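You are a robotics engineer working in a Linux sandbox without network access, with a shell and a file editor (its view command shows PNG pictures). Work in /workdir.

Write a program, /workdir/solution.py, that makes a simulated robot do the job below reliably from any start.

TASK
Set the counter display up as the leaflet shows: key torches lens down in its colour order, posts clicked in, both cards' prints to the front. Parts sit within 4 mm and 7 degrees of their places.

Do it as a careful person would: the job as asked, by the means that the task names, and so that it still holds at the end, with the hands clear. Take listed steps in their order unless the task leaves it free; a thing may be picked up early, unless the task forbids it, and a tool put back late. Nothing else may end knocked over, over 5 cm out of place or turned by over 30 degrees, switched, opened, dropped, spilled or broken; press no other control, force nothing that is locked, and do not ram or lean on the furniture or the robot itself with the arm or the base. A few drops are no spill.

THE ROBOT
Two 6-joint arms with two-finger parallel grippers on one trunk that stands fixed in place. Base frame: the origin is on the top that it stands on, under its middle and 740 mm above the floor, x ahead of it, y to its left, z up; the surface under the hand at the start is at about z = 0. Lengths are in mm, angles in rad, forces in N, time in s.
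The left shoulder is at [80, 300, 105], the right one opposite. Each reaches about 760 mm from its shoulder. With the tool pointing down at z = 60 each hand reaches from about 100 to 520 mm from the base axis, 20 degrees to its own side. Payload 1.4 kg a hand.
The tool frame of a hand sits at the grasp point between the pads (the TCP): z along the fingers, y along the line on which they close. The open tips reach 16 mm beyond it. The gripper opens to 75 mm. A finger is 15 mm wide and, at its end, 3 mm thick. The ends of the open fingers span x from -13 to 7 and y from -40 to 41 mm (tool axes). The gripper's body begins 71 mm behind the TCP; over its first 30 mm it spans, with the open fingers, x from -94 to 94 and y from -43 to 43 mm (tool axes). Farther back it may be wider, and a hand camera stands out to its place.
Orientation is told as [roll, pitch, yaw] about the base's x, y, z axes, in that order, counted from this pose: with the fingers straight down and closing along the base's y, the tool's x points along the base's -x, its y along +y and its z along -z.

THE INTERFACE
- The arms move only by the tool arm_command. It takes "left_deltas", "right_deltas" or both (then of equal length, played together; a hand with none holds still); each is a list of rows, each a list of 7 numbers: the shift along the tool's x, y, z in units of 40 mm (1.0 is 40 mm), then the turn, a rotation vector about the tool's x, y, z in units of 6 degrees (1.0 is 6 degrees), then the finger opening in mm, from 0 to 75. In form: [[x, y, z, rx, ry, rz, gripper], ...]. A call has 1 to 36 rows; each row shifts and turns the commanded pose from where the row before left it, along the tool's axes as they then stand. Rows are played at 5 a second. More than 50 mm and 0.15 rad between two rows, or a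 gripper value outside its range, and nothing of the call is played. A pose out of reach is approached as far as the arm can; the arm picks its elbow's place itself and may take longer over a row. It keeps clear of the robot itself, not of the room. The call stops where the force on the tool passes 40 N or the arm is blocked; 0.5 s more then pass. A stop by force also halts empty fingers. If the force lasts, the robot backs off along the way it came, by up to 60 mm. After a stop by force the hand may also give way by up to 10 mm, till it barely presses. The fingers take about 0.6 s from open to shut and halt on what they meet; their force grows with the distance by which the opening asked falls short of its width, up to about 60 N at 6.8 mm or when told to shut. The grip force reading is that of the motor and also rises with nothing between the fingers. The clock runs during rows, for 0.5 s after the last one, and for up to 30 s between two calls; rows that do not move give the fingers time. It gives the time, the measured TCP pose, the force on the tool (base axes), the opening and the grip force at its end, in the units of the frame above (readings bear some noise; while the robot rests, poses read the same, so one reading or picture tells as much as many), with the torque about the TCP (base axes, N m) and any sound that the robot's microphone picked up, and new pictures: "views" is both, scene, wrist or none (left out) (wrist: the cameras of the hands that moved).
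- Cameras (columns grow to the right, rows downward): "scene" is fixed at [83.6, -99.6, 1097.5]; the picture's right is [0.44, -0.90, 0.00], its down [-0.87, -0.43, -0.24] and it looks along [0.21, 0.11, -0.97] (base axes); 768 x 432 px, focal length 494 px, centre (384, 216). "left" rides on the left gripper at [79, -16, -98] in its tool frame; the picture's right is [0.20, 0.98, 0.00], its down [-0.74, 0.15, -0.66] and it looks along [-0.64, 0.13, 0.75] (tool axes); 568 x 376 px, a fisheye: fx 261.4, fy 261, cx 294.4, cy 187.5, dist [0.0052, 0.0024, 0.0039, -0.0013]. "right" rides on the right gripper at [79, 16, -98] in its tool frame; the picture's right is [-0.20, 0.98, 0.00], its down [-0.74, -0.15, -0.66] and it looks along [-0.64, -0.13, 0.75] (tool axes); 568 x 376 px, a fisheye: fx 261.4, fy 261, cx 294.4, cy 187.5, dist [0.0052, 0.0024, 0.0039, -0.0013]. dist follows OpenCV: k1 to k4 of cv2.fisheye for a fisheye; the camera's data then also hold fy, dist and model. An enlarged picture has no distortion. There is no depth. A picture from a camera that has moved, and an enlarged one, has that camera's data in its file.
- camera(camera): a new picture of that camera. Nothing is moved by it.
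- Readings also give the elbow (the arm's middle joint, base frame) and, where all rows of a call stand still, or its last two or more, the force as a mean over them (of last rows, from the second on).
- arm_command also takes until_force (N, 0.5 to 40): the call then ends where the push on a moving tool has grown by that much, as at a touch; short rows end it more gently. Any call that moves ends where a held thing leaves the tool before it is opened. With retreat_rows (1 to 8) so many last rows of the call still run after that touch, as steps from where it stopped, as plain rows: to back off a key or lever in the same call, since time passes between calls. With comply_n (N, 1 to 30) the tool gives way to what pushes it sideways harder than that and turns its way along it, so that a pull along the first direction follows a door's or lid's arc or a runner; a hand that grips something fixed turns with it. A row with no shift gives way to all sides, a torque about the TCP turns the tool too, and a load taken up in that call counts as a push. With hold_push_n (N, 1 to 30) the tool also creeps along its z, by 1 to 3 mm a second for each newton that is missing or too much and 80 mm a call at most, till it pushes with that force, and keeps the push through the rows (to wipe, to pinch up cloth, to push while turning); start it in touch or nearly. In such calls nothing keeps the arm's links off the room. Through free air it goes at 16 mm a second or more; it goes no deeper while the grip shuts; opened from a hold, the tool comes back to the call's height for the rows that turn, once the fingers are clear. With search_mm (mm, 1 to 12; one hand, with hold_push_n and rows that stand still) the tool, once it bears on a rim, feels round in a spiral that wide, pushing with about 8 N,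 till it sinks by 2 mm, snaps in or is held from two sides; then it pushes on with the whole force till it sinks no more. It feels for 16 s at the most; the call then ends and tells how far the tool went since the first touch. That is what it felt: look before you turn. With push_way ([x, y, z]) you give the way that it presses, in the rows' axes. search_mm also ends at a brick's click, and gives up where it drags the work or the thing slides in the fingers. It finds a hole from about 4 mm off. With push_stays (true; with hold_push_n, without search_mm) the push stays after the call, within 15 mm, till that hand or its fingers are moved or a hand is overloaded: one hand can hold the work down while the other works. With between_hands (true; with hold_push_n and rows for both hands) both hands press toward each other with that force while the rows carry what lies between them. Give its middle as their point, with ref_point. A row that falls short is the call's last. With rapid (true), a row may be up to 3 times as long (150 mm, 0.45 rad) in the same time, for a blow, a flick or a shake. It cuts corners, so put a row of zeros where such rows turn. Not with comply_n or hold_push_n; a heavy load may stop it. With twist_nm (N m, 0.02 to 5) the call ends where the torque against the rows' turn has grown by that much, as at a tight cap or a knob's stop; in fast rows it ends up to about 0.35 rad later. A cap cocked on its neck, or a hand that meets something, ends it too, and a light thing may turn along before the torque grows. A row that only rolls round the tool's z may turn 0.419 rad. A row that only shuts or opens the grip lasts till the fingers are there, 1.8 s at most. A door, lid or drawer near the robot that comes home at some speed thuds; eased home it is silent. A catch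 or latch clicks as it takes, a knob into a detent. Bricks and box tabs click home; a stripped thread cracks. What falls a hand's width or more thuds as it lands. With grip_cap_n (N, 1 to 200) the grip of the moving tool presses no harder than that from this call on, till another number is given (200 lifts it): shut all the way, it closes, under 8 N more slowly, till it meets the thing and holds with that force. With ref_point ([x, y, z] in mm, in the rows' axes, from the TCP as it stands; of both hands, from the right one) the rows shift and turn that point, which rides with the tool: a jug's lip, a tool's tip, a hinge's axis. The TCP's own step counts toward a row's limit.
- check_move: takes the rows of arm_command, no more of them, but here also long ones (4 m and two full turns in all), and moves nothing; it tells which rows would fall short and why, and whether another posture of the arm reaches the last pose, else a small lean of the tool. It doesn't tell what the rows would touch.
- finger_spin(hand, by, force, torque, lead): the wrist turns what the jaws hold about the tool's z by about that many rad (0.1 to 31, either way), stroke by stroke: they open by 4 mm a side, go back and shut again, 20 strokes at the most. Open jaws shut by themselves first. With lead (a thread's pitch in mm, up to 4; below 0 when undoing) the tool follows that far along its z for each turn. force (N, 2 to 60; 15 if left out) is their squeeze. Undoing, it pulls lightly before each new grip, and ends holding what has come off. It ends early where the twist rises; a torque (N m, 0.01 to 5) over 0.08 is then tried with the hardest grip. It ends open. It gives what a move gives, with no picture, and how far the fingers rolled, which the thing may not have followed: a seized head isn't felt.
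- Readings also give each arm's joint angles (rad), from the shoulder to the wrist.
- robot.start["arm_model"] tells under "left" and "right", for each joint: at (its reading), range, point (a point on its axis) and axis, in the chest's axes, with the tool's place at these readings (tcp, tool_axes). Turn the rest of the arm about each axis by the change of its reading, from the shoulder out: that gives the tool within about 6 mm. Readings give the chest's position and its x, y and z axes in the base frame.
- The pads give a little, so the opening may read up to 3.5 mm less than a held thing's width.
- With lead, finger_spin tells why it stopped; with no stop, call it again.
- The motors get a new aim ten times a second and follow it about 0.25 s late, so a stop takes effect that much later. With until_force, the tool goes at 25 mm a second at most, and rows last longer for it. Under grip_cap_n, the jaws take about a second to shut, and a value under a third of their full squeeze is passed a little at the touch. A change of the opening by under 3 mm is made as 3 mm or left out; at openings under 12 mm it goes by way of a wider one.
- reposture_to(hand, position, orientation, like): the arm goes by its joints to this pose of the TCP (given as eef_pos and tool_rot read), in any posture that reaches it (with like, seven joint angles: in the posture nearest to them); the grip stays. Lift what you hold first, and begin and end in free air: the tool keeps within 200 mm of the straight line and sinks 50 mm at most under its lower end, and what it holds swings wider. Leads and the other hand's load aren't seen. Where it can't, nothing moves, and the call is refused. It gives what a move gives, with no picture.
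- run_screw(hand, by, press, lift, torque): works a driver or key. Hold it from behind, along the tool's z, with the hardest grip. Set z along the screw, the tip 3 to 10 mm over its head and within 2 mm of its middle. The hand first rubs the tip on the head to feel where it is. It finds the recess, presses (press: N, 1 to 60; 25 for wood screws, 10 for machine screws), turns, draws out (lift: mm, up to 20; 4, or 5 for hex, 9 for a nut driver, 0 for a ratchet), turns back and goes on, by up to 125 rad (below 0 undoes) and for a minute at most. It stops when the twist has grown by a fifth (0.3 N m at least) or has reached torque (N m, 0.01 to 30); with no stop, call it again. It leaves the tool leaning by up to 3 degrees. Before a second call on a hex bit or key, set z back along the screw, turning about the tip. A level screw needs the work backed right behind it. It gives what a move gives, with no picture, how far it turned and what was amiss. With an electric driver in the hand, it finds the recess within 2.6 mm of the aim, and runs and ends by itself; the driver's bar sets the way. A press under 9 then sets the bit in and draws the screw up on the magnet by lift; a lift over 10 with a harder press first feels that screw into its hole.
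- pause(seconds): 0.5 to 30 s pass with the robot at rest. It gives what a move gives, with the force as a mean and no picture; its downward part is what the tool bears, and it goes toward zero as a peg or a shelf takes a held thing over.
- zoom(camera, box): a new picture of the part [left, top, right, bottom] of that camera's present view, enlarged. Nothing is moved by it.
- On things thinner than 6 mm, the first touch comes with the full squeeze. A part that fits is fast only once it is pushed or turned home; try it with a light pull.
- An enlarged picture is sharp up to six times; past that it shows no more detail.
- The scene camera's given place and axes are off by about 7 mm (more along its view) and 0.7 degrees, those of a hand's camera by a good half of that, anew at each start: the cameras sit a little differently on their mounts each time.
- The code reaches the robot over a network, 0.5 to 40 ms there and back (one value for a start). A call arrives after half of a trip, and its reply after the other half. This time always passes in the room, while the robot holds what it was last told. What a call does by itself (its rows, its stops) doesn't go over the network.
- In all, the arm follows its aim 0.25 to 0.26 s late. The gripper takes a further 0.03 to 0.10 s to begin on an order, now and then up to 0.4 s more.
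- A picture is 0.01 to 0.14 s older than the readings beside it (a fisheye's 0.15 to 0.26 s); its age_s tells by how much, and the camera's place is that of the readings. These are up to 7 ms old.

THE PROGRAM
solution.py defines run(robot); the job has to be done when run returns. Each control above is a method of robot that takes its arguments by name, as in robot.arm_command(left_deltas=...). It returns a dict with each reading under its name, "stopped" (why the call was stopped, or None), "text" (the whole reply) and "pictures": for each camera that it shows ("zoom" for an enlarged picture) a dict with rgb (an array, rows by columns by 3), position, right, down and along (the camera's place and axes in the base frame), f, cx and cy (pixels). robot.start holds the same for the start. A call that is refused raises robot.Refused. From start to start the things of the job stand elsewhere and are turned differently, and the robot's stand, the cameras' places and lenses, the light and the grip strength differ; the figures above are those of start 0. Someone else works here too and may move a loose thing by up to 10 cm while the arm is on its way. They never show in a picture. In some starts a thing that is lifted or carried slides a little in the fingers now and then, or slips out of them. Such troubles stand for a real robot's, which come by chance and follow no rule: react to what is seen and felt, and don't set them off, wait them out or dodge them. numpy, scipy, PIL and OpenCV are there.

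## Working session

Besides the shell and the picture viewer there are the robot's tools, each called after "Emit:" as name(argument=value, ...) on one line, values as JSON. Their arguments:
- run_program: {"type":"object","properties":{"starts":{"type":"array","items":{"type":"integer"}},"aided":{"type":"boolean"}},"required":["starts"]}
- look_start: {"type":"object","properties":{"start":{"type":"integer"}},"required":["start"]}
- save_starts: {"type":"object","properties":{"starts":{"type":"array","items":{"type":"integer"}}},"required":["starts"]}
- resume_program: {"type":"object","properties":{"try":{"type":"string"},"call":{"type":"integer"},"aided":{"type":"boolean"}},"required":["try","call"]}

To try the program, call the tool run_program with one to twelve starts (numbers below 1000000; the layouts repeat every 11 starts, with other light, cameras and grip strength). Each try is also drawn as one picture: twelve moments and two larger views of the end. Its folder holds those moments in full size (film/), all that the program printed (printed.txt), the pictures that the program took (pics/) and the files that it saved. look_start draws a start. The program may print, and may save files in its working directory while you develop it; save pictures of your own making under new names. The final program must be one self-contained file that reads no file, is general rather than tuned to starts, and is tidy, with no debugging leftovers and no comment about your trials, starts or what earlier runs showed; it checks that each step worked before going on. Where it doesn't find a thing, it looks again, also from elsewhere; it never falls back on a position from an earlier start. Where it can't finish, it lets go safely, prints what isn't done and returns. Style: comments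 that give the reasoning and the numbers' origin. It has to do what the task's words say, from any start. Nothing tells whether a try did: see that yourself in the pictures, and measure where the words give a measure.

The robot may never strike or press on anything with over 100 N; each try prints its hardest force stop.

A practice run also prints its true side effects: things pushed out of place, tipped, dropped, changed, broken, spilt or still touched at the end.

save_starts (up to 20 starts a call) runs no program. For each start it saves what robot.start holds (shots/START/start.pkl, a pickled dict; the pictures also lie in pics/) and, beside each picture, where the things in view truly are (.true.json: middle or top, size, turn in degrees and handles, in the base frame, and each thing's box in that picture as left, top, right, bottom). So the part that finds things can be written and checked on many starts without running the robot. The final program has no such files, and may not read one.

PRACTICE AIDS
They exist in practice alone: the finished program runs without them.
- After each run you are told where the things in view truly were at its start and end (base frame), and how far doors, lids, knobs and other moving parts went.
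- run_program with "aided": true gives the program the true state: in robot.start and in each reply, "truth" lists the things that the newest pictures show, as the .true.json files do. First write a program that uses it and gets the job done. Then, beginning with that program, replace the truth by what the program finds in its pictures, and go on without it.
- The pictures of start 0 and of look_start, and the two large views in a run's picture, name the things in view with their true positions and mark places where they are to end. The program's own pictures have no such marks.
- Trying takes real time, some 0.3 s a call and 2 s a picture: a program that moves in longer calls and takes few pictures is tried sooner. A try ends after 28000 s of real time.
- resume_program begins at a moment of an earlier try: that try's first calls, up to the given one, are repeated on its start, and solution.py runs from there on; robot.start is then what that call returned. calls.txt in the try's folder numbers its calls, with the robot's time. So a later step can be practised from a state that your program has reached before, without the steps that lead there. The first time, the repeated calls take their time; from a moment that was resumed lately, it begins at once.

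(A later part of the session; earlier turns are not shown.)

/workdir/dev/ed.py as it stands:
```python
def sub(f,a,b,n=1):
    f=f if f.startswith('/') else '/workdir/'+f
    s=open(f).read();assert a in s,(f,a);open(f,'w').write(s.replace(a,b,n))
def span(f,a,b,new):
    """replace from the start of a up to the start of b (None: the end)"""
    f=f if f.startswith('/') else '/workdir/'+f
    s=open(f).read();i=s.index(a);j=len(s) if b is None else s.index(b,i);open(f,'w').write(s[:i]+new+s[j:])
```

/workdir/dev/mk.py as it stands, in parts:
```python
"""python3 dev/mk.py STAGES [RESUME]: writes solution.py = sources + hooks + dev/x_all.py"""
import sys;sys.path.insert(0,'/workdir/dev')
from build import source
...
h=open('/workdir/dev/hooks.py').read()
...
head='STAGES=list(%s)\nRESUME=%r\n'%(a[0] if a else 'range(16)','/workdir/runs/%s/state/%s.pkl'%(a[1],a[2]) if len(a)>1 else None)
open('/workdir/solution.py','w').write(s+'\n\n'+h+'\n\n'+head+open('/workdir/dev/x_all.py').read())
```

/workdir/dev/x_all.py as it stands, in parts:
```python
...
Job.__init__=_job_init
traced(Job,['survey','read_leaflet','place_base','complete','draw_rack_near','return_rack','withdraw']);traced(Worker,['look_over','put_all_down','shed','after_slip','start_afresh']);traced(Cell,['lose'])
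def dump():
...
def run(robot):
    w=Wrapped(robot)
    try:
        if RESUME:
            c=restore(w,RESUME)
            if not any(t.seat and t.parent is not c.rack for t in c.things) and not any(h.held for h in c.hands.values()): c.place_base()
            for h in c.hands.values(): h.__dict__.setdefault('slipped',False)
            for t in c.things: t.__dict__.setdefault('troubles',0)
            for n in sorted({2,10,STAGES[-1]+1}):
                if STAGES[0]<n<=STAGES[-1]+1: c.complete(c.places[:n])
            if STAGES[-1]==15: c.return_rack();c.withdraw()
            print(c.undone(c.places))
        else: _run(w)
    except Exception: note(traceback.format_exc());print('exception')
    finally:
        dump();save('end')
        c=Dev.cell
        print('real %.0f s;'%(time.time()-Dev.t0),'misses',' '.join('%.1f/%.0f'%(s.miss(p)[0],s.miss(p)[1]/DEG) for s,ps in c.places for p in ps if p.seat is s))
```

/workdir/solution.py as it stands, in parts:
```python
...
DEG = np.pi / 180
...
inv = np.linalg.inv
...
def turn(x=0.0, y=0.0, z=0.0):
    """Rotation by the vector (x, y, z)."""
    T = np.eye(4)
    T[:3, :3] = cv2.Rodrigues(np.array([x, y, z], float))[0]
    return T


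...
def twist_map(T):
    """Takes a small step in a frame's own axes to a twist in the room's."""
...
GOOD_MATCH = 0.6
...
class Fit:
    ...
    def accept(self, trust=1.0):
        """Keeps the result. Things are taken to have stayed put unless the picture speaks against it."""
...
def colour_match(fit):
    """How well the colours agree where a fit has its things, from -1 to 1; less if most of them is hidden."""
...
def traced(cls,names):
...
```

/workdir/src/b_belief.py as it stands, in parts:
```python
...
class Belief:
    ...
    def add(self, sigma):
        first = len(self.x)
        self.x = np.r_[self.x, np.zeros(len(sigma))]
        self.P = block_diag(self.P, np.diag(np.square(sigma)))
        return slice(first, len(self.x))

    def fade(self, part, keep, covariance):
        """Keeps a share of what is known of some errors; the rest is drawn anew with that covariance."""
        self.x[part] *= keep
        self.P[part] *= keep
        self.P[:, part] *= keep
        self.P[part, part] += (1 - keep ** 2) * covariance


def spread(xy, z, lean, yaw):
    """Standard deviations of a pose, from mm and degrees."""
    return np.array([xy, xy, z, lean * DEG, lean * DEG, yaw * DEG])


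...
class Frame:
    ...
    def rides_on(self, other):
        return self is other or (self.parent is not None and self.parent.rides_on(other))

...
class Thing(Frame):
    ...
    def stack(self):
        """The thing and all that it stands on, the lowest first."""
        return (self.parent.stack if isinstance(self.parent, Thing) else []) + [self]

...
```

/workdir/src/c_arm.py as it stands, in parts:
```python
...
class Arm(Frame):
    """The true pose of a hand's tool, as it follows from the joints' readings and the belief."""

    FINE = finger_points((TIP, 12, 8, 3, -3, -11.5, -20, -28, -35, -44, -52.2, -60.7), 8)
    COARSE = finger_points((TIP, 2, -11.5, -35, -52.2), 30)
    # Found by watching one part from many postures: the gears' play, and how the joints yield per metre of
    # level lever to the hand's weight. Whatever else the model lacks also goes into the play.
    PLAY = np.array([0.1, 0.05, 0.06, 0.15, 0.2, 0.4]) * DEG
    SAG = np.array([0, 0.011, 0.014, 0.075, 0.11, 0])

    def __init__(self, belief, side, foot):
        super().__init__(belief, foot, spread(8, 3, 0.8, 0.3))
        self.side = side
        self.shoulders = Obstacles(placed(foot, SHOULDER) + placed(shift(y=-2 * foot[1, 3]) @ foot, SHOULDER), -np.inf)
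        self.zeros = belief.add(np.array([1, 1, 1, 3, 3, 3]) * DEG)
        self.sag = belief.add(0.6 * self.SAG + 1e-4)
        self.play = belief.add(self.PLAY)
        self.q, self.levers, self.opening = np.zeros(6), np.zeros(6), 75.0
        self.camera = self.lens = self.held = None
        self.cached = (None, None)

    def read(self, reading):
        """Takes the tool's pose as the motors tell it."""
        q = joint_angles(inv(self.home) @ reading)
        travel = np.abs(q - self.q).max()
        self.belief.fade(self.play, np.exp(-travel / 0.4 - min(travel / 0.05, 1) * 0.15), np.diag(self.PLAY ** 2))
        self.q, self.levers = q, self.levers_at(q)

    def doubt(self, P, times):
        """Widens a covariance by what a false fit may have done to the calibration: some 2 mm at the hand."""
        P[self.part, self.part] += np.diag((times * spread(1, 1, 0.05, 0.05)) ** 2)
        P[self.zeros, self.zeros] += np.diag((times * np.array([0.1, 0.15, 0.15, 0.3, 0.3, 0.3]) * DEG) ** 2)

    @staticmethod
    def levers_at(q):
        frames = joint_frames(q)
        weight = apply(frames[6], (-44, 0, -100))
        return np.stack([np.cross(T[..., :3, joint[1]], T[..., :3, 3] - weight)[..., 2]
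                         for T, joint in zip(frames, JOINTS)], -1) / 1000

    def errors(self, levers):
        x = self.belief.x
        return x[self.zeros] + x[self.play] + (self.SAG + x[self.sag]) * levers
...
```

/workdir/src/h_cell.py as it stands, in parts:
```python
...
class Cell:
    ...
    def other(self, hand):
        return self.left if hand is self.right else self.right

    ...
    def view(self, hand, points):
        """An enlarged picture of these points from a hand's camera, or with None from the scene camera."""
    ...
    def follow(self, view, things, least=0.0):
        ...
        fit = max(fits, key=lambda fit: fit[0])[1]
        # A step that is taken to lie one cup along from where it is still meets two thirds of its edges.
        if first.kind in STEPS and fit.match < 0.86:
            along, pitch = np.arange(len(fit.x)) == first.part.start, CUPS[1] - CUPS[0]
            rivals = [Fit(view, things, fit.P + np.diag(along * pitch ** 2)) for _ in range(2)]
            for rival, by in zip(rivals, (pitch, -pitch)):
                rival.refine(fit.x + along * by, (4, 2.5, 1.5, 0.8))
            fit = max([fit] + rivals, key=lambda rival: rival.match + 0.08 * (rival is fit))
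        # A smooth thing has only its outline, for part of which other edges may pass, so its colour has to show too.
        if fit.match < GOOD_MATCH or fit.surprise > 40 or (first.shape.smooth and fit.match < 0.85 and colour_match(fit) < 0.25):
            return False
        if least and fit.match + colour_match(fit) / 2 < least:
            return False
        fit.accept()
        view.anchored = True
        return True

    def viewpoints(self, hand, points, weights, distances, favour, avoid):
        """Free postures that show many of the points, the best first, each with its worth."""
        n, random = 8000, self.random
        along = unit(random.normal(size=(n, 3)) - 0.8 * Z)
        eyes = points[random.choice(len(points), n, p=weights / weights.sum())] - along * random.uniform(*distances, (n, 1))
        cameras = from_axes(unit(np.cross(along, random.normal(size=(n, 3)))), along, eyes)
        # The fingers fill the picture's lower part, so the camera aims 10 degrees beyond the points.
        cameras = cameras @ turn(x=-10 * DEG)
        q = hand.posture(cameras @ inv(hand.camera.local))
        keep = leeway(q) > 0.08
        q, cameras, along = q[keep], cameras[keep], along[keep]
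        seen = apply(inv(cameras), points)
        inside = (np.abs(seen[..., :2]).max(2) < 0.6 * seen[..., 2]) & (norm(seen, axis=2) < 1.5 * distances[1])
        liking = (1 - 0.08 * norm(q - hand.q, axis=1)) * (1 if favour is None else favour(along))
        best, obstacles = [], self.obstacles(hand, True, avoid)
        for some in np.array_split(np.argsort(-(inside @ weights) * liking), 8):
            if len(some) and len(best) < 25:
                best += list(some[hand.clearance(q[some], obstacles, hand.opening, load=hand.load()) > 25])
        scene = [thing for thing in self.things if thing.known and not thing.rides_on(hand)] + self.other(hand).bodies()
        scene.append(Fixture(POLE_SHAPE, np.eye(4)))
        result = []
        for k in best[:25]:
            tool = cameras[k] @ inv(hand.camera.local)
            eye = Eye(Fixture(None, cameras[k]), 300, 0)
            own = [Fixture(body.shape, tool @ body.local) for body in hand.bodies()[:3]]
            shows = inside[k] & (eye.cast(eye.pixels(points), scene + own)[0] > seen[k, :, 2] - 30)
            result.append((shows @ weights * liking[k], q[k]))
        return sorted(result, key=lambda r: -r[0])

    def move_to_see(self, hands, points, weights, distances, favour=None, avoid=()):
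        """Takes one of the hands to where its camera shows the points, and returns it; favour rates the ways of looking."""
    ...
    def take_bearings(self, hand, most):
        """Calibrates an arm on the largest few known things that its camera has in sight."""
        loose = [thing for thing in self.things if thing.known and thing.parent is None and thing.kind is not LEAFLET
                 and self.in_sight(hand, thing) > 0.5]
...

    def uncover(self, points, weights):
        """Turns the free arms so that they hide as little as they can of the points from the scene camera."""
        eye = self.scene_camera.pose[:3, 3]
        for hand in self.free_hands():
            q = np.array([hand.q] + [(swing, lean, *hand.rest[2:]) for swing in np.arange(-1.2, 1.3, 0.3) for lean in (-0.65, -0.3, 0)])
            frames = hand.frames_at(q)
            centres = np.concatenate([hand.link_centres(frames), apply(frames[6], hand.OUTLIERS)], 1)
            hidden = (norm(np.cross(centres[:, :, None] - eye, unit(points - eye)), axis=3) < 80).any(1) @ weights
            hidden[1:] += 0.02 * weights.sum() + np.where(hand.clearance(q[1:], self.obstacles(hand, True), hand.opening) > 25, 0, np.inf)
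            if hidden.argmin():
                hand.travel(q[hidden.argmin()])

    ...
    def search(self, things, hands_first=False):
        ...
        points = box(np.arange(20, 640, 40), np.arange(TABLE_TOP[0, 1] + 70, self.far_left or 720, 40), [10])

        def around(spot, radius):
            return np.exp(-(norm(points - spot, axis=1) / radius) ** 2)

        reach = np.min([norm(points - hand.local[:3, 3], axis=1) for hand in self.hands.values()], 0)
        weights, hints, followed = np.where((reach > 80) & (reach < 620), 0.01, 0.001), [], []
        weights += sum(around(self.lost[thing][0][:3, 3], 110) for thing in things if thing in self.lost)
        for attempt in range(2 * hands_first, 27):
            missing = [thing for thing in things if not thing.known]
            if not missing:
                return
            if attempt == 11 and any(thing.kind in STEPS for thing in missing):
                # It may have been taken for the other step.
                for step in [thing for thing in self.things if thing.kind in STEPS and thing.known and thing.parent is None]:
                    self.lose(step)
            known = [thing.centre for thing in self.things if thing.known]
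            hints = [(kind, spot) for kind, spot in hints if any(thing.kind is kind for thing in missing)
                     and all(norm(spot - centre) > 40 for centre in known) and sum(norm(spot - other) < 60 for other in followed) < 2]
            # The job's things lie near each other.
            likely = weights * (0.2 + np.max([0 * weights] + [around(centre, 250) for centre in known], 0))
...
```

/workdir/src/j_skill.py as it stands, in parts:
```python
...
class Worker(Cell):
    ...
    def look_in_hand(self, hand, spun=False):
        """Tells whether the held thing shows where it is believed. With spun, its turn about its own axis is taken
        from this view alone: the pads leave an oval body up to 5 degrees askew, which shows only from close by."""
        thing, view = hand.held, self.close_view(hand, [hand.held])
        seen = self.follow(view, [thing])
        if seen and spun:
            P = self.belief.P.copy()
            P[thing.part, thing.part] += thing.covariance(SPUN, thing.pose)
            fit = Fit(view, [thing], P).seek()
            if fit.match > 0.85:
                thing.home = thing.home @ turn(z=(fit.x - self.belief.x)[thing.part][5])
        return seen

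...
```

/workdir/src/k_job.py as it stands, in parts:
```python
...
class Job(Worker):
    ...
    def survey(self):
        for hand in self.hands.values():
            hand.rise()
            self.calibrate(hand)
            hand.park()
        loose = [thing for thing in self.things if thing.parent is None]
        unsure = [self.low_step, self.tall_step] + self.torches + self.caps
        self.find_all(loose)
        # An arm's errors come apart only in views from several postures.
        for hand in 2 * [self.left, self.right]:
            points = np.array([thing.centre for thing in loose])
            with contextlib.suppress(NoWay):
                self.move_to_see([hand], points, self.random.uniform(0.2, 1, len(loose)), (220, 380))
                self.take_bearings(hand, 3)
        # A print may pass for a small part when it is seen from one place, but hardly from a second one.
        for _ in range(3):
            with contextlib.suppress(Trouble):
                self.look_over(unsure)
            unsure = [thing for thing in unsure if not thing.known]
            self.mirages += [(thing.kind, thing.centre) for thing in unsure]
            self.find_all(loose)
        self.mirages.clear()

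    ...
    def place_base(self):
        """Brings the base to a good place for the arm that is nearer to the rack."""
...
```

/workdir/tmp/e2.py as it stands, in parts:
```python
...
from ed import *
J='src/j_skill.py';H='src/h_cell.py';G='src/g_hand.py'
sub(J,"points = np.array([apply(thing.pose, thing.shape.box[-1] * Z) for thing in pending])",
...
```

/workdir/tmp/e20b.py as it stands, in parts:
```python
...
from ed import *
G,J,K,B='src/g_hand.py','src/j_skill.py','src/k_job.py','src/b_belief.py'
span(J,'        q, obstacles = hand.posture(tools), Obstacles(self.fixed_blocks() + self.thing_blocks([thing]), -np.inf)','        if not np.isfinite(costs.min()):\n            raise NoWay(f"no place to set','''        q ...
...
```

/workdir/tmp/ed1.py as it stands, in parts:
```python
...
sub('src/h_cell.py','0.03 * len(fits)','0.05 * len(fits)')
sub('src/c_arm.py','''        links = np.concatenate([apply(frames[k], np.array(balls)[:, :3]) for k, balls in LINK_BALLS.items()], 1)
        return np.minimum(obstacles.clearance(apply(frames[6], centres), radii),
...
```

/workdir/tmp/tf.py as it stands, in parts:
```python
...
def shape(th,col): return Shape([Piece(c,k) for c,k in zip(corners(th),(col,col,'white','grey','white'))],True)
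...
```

```bash
cd /workdir && cat > tmp/e20c.py <<'E'
import sys;sys.path.insert(0,'/workdir/dev')
from ed import *
G,J,K,B,H,C='src/g_hand.py','src/j_skill.py','src/k_job.py','src/b_belief.py','src/h_cell.py','src/c_arm.py'
sub(C,'''    def __init__(self, belief, side, foot):
        super().__init__(belief, foot, spread(8, 3, 0.8, 0.3))
''','''    # How far off the foot, the joints' zeros and their yielding may be before the arm is calibrated.
    UNKNOWN = spread(8, 3, 0.8, 0.3), np.array([1, 1, 1, 3, 3, 3]) * DEG, 0.6 * SAG + 1e-4

    def __init__(self, belief, side, foot):
        super().__init__(belief, foot, self.UNKNOWN[0])
''')
sub(C,'''0.11, 0])

    # How''','''0.11, 0])
    # How''')
sub(C,'''        self.zeros = belief.add(np.array([1, 1, 1, 3, 3, 3]) * DEG)
        self.sag = belief.add(0.6 * self.SAG + 1e-4)
        self.play = belief.add(self.PLAY)
''','''        self.zeros, self.sag, self.play = (belief.add(sigma) for sigma in (*self.UNKNOWN[1:], self.PLAY))
        self.missed, self.astray = set(), False
''')
sub(C,'''    @staticmethod
    def levers_at(q):''','''    def note_miss(self, thing):
        """An arm whose camera misses three things in a row is itself not where it is believed: its calibration is dropped."""
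        self.missed.add(thing)
        if len(self.missed) == 3:
            for part, sigma in zip((self.part, self.zeros, self.sag), self.UNKNOWN):
                self.belief.fade(part, 0.0, np.diag(sigma ** 2))
            self.missed, self.astray = set(), True

    @staticmethod
    def levers_at(q):''')
span(H,'        # A smooth thing has only its outline, for part','    def viewpoints','''        # The farther a fit is from what was believed, the better it has to be. A smooth thing has only its
        # outline, for part of which other edges may pass, so its colour has to show too.
        seen = fit.match > max(GOOD_MATCH, 0.55 + 0.01 * fit.surprise)
        seen = seen and not (first.shape.smooth and fit.match < 0.85 and colour_match(fit) < 0.25)
        for hand in self.hands.values():
            if view.camera is hand.lens and not first.rides_on(hand):
                if seen and len(fits) == 1:
                    hand.missed.clear()
                elif not seen and sum(map(len, fit.marks)) > 50:
                    hand.note_miss(first.stack[0])
        if not seen or (least and fit.match + colour_match(fit) / 2 < least):
            return False
        fit.accept()
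        view.anchored = True
        return True

''')
sub(H,'''    def uncover(self, points, weights):''','''    def orient(self, hand):
        """Calibrates an arm; its errors come apart only in views from several postures."""
        points, hand.astray = np.array([thing.centre for thing in self.things if thing.known and thing.parent is None]), False
        for _ in range(2 if len(points) else 0):
            with contextlib.suppress(NoWay):
                self.move_to_see([hand], points, self.random.uniform(0.2, 1, len(points)), (220, 380))
                self.take_bearings(hand, 3)

    def uncover(self, points, weights):''')
sub(H,'''        for attempt in range(2 * hands_first, 27):
''','''        for attempt in range(2 * hands_first, 27):
            for hand in self.hands.values():
                if hand.astray:
                    self.orient(hand)
''')
span(K,"        # An arm's errors come apart only","        # A print may pass",'''        for hand in self.hands.values():
            self.orient(hand)
''')
sub(J,'''                thing.home = thing.home @ turn(z=(fit.x - self.belief.x)[thing.part][5])
''','''                # The torch's model fits best when it is turned 1.5 degrees more than the torch.
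                thing.home = thing.home @ turn(z=(fit.x - self.belief.x)[thing.part][5] - 1.5 * DEG)
''')
sub('dev/x_all.py',"h.__dict__.setdefault('slipped',False)","[h.__dict__.setdefault(*kv) for kv in(('slipped',False),('missed',set()),('astray',False))]")
sub('dev/x_all.py',"traced(Cell,['lose'])","traced(Cell,['lose','orient'])")
E
python3 tmp/e20c.py && grep -n "def follow" -A46 src/h_cell.py | tail -22; grep -n "STATE" runs/053_start206/log.txt | head -3; python3 dev/mk.py "range(0,4)" 053_start206 $(grep -m1 STATE runs/053_start206/log.txt | awk '{print $NF}') && echo "LIMIT=2000" >> solution.py && python3 -c "import runpy;runpy.run_path('solution.py')" && tail -45 solution.py | head -3; grep -n "^RESUME" solution.py
```

```text
156-        # outline, for part of which other edges may pass, so its colour has to show too.
157-        seen = fit.match > max(GOOD_MATCH, 0.55 + 0.01 * fit.surprise)
158-        seen = seen and not (first.shape.smooth and fit.match < 0.85 and colour_match(fit) < 0.25)
159-        for hand in self.hands.values():
160-            if view.camera is hand.lens and not first.rides_on(hand):
161-                if seen and len(fits) == 1:
162-                    hand.missed.clear()
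163-                elif not seen and sum(map(len, fit.marks)) > 50:
164-                    hand.note_miss(first.stack[0])
165-        if not seen or (least and fit.match + colour_match(fit) / 2 < least):
166-            return False
167-        fit.accept()
168-        view.anchored = True
169-        return True
170-
171-    def viewpoints(self, hand, points, weights, distances, favour, avoid):
172-        """Free postures that show many of the points, the best first, each with its worth."""
173-        n, random = 8000, self.random
174-        along = unit(random.normal(size=(n, 3)) - 0.8 * Z)
175-        eyes = points[random.choice(len(points), n, p=weights / weights.sum())] - along * random.uniform(*distances, (n, 1))
176-        cameras = from_axes(unit(np.cross(along, random.normal(size=(n, 3)))), along, eyes)
177-        # The fingers fill the picture's lower part, so the camera aims 10 degrees beyond the points.
130:[87 c119 365s] STATE 119
209:[133 c198 505s] STATE 198
220:[136 c206 518s] STATE 206

_fo=Cell.follow
def _follow(s,view,things,*a):
3071:RESUME='/workdir/runs/053_start206/state/119.pkl'
```

Emit:
resume_program(try="053_start206", call=119)

```text
start 206: the program ran to its end; ended at 165 s after 0 calls; force stops 0; side effects: none; picture: runs/054_start206/film.png
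truly, at the start (base frame, mm): display base middle [288.0, -79.0, 15.0], turned 169.0 degrees; low step middle [171.0, -371.0, 12.0], turned -87.0 degrees; key torch middle [361.0, 180.0, 11.0], turned 81.0 degrees; key torch middle [122.0, 70.0, 11.0], turned 46.0 degrees; key torch middle [324.0, 327.0, 11.0], turned 65.0 degrees; key torch middle [163.0, 242.0, 11.0], turned 75.0 degrees; tall step middle [244.0, -401.0, 24.0], turned 88.0 degrees; key torch middle [229.0, 96.0, 11.0], turned 97.0 degrees; key torch middle [443.0, 155.0, 11.0], turned 82.0 degrees; key torch middle [226.0, 346.0, 11.0], turned 59.0 degrees; key torch middle [318.0, 58.0, 11.0], turned 95.0 degrees; post cap middle [384.0, 255.0, 8.0], turned 169.0 degrees; post cap middle [426.0, 62.0, 8.0], turned 149.0 degrees; header card middle [421.0, -400.0, 36.0], turned -114.0 degrees; price card middle [373.0, -379.0, 23.0], turned -114.0 degrees; display post middle [414.0, -287.0, 84.0], turned -114.0 degrees
truly, at the end (base frame, mm): display base middle [288.0, -79.0, 15.0], turned 169.0 degrees; low step middle [171.0, -371.0, 12.0], turned -87.0 degrees; key torch middle [361.0, 180.0, 11.0], turned 81.0 degrees; key torch middle [122.0, 70.0, 11.0], turned 46.0 degrees; key torch middle [324.0, 327.0, 11.0], turned 65.0 degrees; key torch middle [163.0, 242.0, 11.0], turned 75.0 degrees; tall step middle [244.0, -401.0, 24.0], turned 88.0 degrees; key torch middle [229.0, 96.0, 11.0], turned 97.0 degrees; key torch middle [443.0, 155.0, 11.0], turned 82.0 degrees; key torch middle [226.0, 346.0, 11.0], turned 59.0 degrees; key torch middle [318.0, 58.0, 11.0], turned 95.0 degrees; post cap middle [384.0, 255.0, 8.0], turned 169.0 degrees; post cap middle [426.0, 62.0, 8.0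], turned 149.0 degrees; header card middle [421.0, -400.0, 36.0], turned -114.0 degrees; price card middle [373.0, -379.0, 23.0], turned -114.0 degrees; display post middle [414.0, -287.0, 84.0], turned -114.0 degrees
exception
real 64 s; misses
```

```bash
cd /workdir && head -30 runs/054_start206/log.txt | cut -c1-200
```

```text
[87 c119 64s] ['green', 'purple', 'red', 'yellow', 'red', 'yellow', 'green', 'purple']
[87 c119 64s] leaflet True (468 207 0 | -0 -0 -89) 
[87 c119 64s] rack True (353 -356 -0 | 0 -0 -113) 
[87 c119 64s] base True (259 -60 -0 | 0 -0 171) 
[87 c119 64s] tall step True (225 -383 -0 | -0 0 89) 
[87 c119 64s] low step True (150 -355 0 | 0 -0 95) 
[87 c119 64s] red torch True (156 373 13 | 101 -75 62) 
[87 c119 64s] yellow torch True (62 102 13 | 101 -75 47) 
[87 c119 64s] green torch True (166 102 13 | 101 -75 99) 
[87 c119 64s] purple torch True (94 260 13 | 101 -75 77) 
[87 c119 64s] red torch True (294 197 13 | 101 -75 83) 
[87 c119 64s] yellow torch True (256 69 13 | 101 -75 97) 
[87 c119 64s] green torch True (239 357 13 | 101 -75 62) 
[87 c119 64s] purple torch True (376 175 13 | 101 -75 84) 
[87 c119 64s] cap True (346 276 -0 | -0 0 -10) 
[87 c119 64s] cap True (394 87 0 | -0 -0 151) 
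[87 c119 64s] post True (392 -264 6 | 0 -0 -113) 
[87 c119 64s] post True (315 -448 6 | 0 0 -113) 
[87 c119 64s] header card True (401 -376 6 | 1 -0 -113) 
[87 c119 64s] price card True (353 -356 6 | 0 0 -113) 
[87 c119 64s] STATE 119
[87 c119 64s] > place_base
[87 c119 64s] > put_all_down
[87 c119 64s] Traceback (most recent call last):
  File "solution.py", line 3088, in run
    if not any(t.seat and t.parent is not c.rack for t in c.things) and not any(h.held for h in c.hands.values()): c.place_base()
                                                                                                                   ~~~~~~~~~~~~^^
  File "solution.py", line 3081, in _place_base
    note(s.order);dump();save();note('STATE',Dev.calls);_pb(s);save();note('STATE',Dev.calls)
                                                        ~~~^^^
```

```bash
cd /workdir && sed -n 30,45p runs/054_start206/log.txt | cut -c1-200; grep -n "def twist_map" -A10 src/a_geom.py
```

```text
                                                        ~~~^^^
  File "solution.py", line 3032, in g
    try: r=f(s,*a,**k)
           ~^^^^^^^^^^
  File "solution.py", line 2789, in place_base
    self.search([self.base] + small)
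    ~~~~~~~~~~~^^^^^^^^^^^^^^^^^^^^^
  File "solution.py", line 1930, in search
    if hand.astray:
       ^^^^^^^^^^^
AttributeError: 'Hand' object has no attribute 'astray'

[87 c119 64s] leaflet True (468 207 0 | -0 -0 -89) 
[87 c119 64s] rack True (353 -356 -0 | 0 -0 -113) 
[87 c119 64s] base True (259 -60 -0 | 0 -0 171) 
[87 c119 64s] tall step True (225 -383 -0 | -0 0 89) 
109:def twist_map(T):
110-    """Takes a small step in a frame's own axes to a twist in the room's."""
111-    R, (x, y, z) = T[:3, :3], T[:3, 3]
112-    M = np.zeros((6, 6))
113-    M[:3, :3] = M[3:, 3:] = R
114-    M[:3, 3:] = np.array([[0, -z, y], [z, 0, -x], [-y, x, 0]]) @ R
115-    return M
116-
117-
118-def box(xs, ys, zs):
119-    return np.array(list(itertools.product(xs, ys, zs)), float)
```

```bash
cd /workdir && cat > tmp/e20d.py <<'E'
import sys;sys.path.insert(0,'/workdir/dev')
from ed import *
G,J,K,B,H,C='src/g_hand.py','src/j_skill.py','src/k_job.py','src/b_belief.py','src/h_cell.py','src/c_arm.py'
span(C,'    def note_miss(self, thing):','    @staticmethod\n    def levers_at','''    def forget(self):
        """Drops the calibration."""
        for part, sigma in zip((self.part, self.zeros, self.sag), self.UNKNOWN):
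            self.belief.fade(part, 0.0, np.diag(sigma ** 2))
        self.missed, self.astray = set(), True

''')
sub(H,'hand.note_miss(first.stack[0])','self.note_miss(hand, first.stack[0])')
sub(H,'''    def viewpoints(self,''','''    def note_miss(self, hand, thing):
        """An arm whose camera misses three things in a row has been misled by a false fit. It is calibrated anew,
        and all else may have been dragged along over the table."""
        hand.missed.add(thing)
        if len(hand.missed) == 3:
            hand.forget()
            drag = np.zeros((len(self.belief.x), 6))
            for frame in [self.scene_camera, self.other(hand)] + [other for other in self.things if other.parent is None]:
                drag[frame.part] = twist_map(inv(frame.local)) * spread(15, 0, 0, 2)
            self.belief.P += drag @ drag.T

    def viewpoints(self,''')
s=open('/workdir/dev/x_all.py').read().split('\n')
i=[k for k,l in enumerate(s) if 'c.place_base()' in l and 'if not any' in l][0]
s[i],s[i+1],s[i+2]=s[i+1],s[i+2],s[i]
open('/workdir/dev/x_all.py','w').write('\n'.join(s))
E
python3 tmp/e20d.py; tail -22 dev/x_all.py | head -12;  python3 dev/mk.py "range(0,4)" 053_start206 119 && echo "LIMIT=2000" >> solution.py && python3 -c "import runpy;runpy.run_path('solution.py')"
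```

```text
_pb=Job.place_base
def _place_base(s):
    note(s.order);dump();save();note('STATE',Dev.calls);_pb(s);save();note('STATE',Dev.calls)
Job.place_base=_place_base
def run(robot):
    w=Wrapped(robot)
    try:
        if RESUME:
            c=restore(w,RESUME)
            for h in c.hands.values(): [h.__dict__.setdefault(*kv) for kv in(('slipped',False),('missed',set()),('astray',False))]
            for t in c.things: t.__dict__.setdefault('troubles',0)
            if not any(t.seat and t.parent is not c.rack for t in c.things) and not any(h.held for h in c.hands.values()): c.place_base()
```

Emit:
resume_program(try="053_start206", call=119)

```text
start 206: the program ran to its end; ended at 590 s after 296 calls; force stops 0; side effects: none; picture: runs/055_start206/film.png
truly, at the start (base frame, mm): display base middle [288.0, -79.0, 15.0], turned 169.0 degrees; low step middle [171.0, -371.0, 12.0], turned -87.0 degrees; key torch middle [361.0, 180.0, 11.0], turned 81.0 degrees; key torch middle [122.0, 70.0, 11.0], turned 46.0 degrees; key torch middle [324.0, 327.0, 11.0], turned 65.0 degrees; key torch middle [163.0, 242.0, 11.0], turned 75.0 degrees; tall step middle [244.0, -401.0, 24.0], turned 88.0 degrees; key torch middle [229.0, 96.0, 11.0], turned 97.0 degrees; key torch middle [443.0, 155.0, 11.0], turned 82.0 degrees; key torch middle [226.0, 346.0, 11.0], turned 59.0 degrees; key torch middle [318.0, 58.0, 11.0], turned 95.0 degrees; post cap middle [384.0, 255.0, 8.0], turned 169.0 degrees; post cap middle [426.0, 62.0, 8.0], turned 149.0 degrees; header card middle [421.0, -400.0, 36.0], turned -114.0 degrees; price card middle [373.0, -379.0, 23.0], turned -114.0 degrees; display post middle [414.0, -287.0, 84.0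], turned -114.0 degrees
truly, at the end (base frame, mm): display base middle [316.0, -120.0, 15.0], turned 15.0 degrees; low step middle [323.0, -148.0, 22.0], turned -165.0 degrees; key torch middle [361.0, 180.0, 11.0], turned 81.0 degrees; key torch middle [122.0, 70.0, 11.0], turned 46.0 degrees; key torch middle [324.0, 327.0, 11.0], turned 65.0 degrees; key torch middle [163.0, 242.0, 11.0], turned 75.0 degrees; tall step middle [311.0, -100.0, 34.0], turned -165.0 degrees; key torch middle [241.0, -119.0, 74.0], turned 14.0 degrees; key torch middle [288.0, -106.0, 74.0], turned 14.0 degrees; key torch middle [226.0, 346.0, 11.0], turned 59.0 degrees; key torch middle [318.0, 58.0, 11.0], turned 96.0 degrees; post cap middle [384.0, 255.0, 8.0], turned 169.0 degrees; post cap middle [426.0, 62.0, 8.0], turned 149.0 degrees; header card middle [421.0, -400.0, 36.0], turned -114.0 degrees; price card middle [373.0, -379.0, 23.0], turned -114.0 degrees; display post middle [414.0, -287.0, 84.0], turned -114.0 degrees
['red torch', 'yellow torch', 'red torch', 'yellow torch', 'green torch', 'purple torch', 'post', 'post', 'header card', 'cap', 'cap', 'price card']
real 386 s; misses 0.3/0 0.1/0 0.6/2 0.6/1
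```

```bash
cd /workdir && grep "SAY\|orient\|UNSEEN" runs/055_start206/log.txt | cut -c1-120; grep -A8 "> orient" runs/055_start206/log.txt | cut -c1-120 | head -30; tail -21 runs/055_start206/log.txt | head -6; ls runs | head -80 | tr '\n' ' '; cat dev/x_drop.py 2>/dev/null | head -50; ls dev
```

```text
[88 c122 7s]   UNSEEN base
[88 c122 7s] SAY the base is not where it was; trying again
[99 c138 26s]   UNSEEN base
[99 c138 26s] SAY the base is not where it was; trying again
[110 c154 45s]   UNSEEN base
[110 c154 45s] SAY the base is not where it was; trying again
[121 c170 64s]   UNSEEN base
[121 c170 64s] SAY the base is not where it was; trying again
[132 c187 84s]   UNSEEN base
[132 c187 84s] SAY the base is not where it was; trying again
[143 c203 102s]   UNSEEN base
[143 c203 102s] SAY the base is not where it was; trying again
[162 c254 169s]   UNSEEN base
[162 c254 170s]   UNSEEN low step
[164 c257 175s]   UNSEEN base
[164 c257 176s]   UNSEEN low step
[166 c268 186s]   UNSEEN base
[166 c268 188s]   UNSEEN low step
[173 c285 218s]   UNSEEN base
[173 c285 219s]   UNSEEN tall step
[178 c297 234s] > orient left
[178 c297 234s] > orient left
[179 c301 241s]   fit left green torch match 0.97 surprise 13 n 278 moved 12.5/3.7
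[180 c302 241s]   fit left red torch match 0.98 surprise 7 n 429 moved 7.6/0.5
[181 c303 242s]   fit left base++ match 0.84 surprise 5 n 660 moved 7.4/0.8
[181 c303 243s]   fit left base++ match 0.85 surprise 2 n 644 moved 7.4/0.6
[182 c305 245s]   fit left red torch match 0.97 surprise 1 n 242 moved 1.0/0.2
[183 c306 246s]   fit left green torch match 0.97 surprise 1 n 278 moved 0.6/0.4
[184 c307 247s]   fit left base++ match 0.88 surprise 1 n 669 moved 1.0/0.1
[184 c307 247s] DONE tall step miss 0.1 0.3 
[223 c415 386s]   fit right low step match 0.86 surprise 0 n 277 moved 0.2/0.1
[223 c415 386s]   fit right low step match 0.89 surprise 0 n 306 moved 0.2/0.3
[223 c415 386s] leaflet True (493 180 0 | -0 -0 -91) 
[223 c415 386s] rack True (357 -379 -0 | 0 -0 -115) 
[223 c415 386s] base True (302 -121 -0 | -0 0 14) 
[223 c415 386s] tall step True (297 -101 10 | -0 -0 14) 
002_start1 003_start3 004_start0 005_start0 006_start0 007_start0 008_start0 009_start0 009_start2 010_start1 010_start10 010_start3 010_start9 011_start0 012_start0 012_start9 013_start0 014_start0 015_start0 016_start0 017_start0 018_start0 019_start0 020_start0 021_start0 022_start1 022_start2 022_start4 023_start1 023_start2 023_start4 024_start0 024_start1 024_start10 024_start2 024_start3 024_start4 024_start5 024_start6 024_start7 024_start8 024_start9 025_start11 025_start12 025_start13 025_start14 025_start15 025_start16 025_start17 025_start18 025_start19 025_start20 025_start21 026_start0 026_start4 027_start0 028_start22 028_start23 028_start24 028_start25 028_start26 028_start27 028_start28 028_start29 028_start30 028_start31 028_start32 029_start27 029_start32 029_start33 029_start34 029_start35 029_start36 029_start37 029_start38 029_start39 029_start40 029_start41 030_start42 030_start43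 # drops injected in practice
class Drop: rng=None;done=set();left=None
_cmd=Hand.command
def _command(s,poses,opening=None,**o):
    if Drop.left is not None and s.held is not None and opening is None and not o:
        if Drop.left+2<=len(poses):
            k=Drop.left;Drop.left=None;t=s.held
            steps=[to_vector(inv(a)@b) for a,b in zip([s.aim]+poses,poses[:k+2])]
            rows=[[*map(float,d[:3]/40),*map(float,d[3:]/(6*DEG)),0. if i<k else min(75.,s.held_width+5)] for i,d in enumerate(steps)]
            s.cell.call('arm_command',**{s.side+'_deltas':rows});s.aim=poses[k+1]
            note('DROP',t.name,brief(t.pose))
            _cmd(s,[s.aim]*2,0)
            note('DROP did not leave');return _cmd(s,poses[k+2:] or [s.aim],0)
        Drop.left=max(0,Drop.left-len(poses))
    return _cmd(s,poses,opening,**o)
Hand.command=_command
_grip=Worker.grip
def _grip2(s,hand,thing,grasp):
    _grip(s,hand,thing,grasp)
    if thing.name in DROPS and thing not in Drop.done and Drop.rng.random()<CHANCE:
        Drop.left=int(Drop.rng.integers(2,17))
    Drop.done.add(thing)
Worker.grip=_grip2
_x_run=run
def _work(s):
    Drop.rng=np.random.default_rng(int(abs(s.robot.start['pictures']['scene']['position'][0])*1000)+int(time.time()))
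    s.survey();s.read_leaflet();s.place_base()
    for k in STAGES:
        try: s.fill(*s.places[k])
        except Trouble as e:
            print('GAVE UP',e);dump();s.withdraw()
            if k in(0,1,10,11): break
    s.return_rack()
Job.work=_work
_take=Worker.take
TIPPED=set()
def _take2(s,hand,thing,grasp):
    if not(globals().get('TIP_OVER') and thing.name in DROPS and thing not in TIPPED): return _take(s,hand,thing,grasp)
    TIPPED.add(thing);Drop.done.add(thing);_take(s,hand,thing,grasp);r=Drop.rng;n=3000
    roll=r.choice((-1,1))*r.uniform(55,100)*DEG
    P=np.array([on_table(r.uniform(150,480),r.uniform(-500,-100),r.uniform(0,6.28))@shift(z=r.uniform(60,120))@turn(x=roll) for _ in range(n)])
    q=hand.posture(P@inv(thing.local));k=np.flatnonzero(leeway(q)>.1)
    k=k[hand.clearance(q[k],s.obstacles(hand),40,load=hand.load())>12]
    if not len(k): note('DROP none');return
    hand.travel(q[k[0]]);note('DROP',thing.name,brief(thing.pose))
    s.call('arm_command',**{hand.side+'_deltas':[[0,0,0,0,0,0,70.]]*3+[[0,0,-.8,0,0,0,70.]]*0});hand.jaws(0);note('DROP did not leave')
Worker.take=_take2
__pycache__
build.py
dsum.py
ed.py
err0.pkl
ex.py
fake.py
h1.py
hooks.py
id1.py
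id2.py
id3.py
id4.py
id5.py
id6.py
id7.py
id8.py
k0.py
kin.py
lib.py
libh.py
m0.png
m1.png
mk.py
mkd.py
mks.sh
montage.py
near.py
par.py
r2.py
rect.py
sim.py
snap.py
st.py
sum.py
tile.py
torch-17.pkl
torch.pkl
torch17.pkl
v-17.png
v.jpg
v.png
v1.png
v17.png
world.py
x_all.py
x_drop.py
x_press.py
x_self.py
x_sh.py
x_survey.py
```

```bash
cd /workdir && ls && wc -l src/*.py && df -h . | tail -1 && ls runs | tail -20
```

```text
dev
keep
log.txt
look
old
pics
runs
shots
solution.py
src
src_w6
src_w7
start0
tmp
    12 src/_head.py
   184 src/a_geom.py
   112 src/b_belief.py
   210 src/c_arm.py
   278 src/d_parts.py
   303 src/e_fit.py
   237 src/f_find.py
   269 src/g_hand.py
   362 src/h_cell.py
   201 src/i_plan.py
   520 src/j_skill.py
   231 src/k_job.py
  2919 total
/dev/vda        252G   46G   36G  57% /
051_start201
051_start202
051_start203
051_start204
051_start205
052_start194
053_start206
053_start207
053_start208
053_start209
053_start210
053_start211
053_start212
053_start213
053_start214
053_start215
053_start216
053_start217
054_start206
055_start206
```

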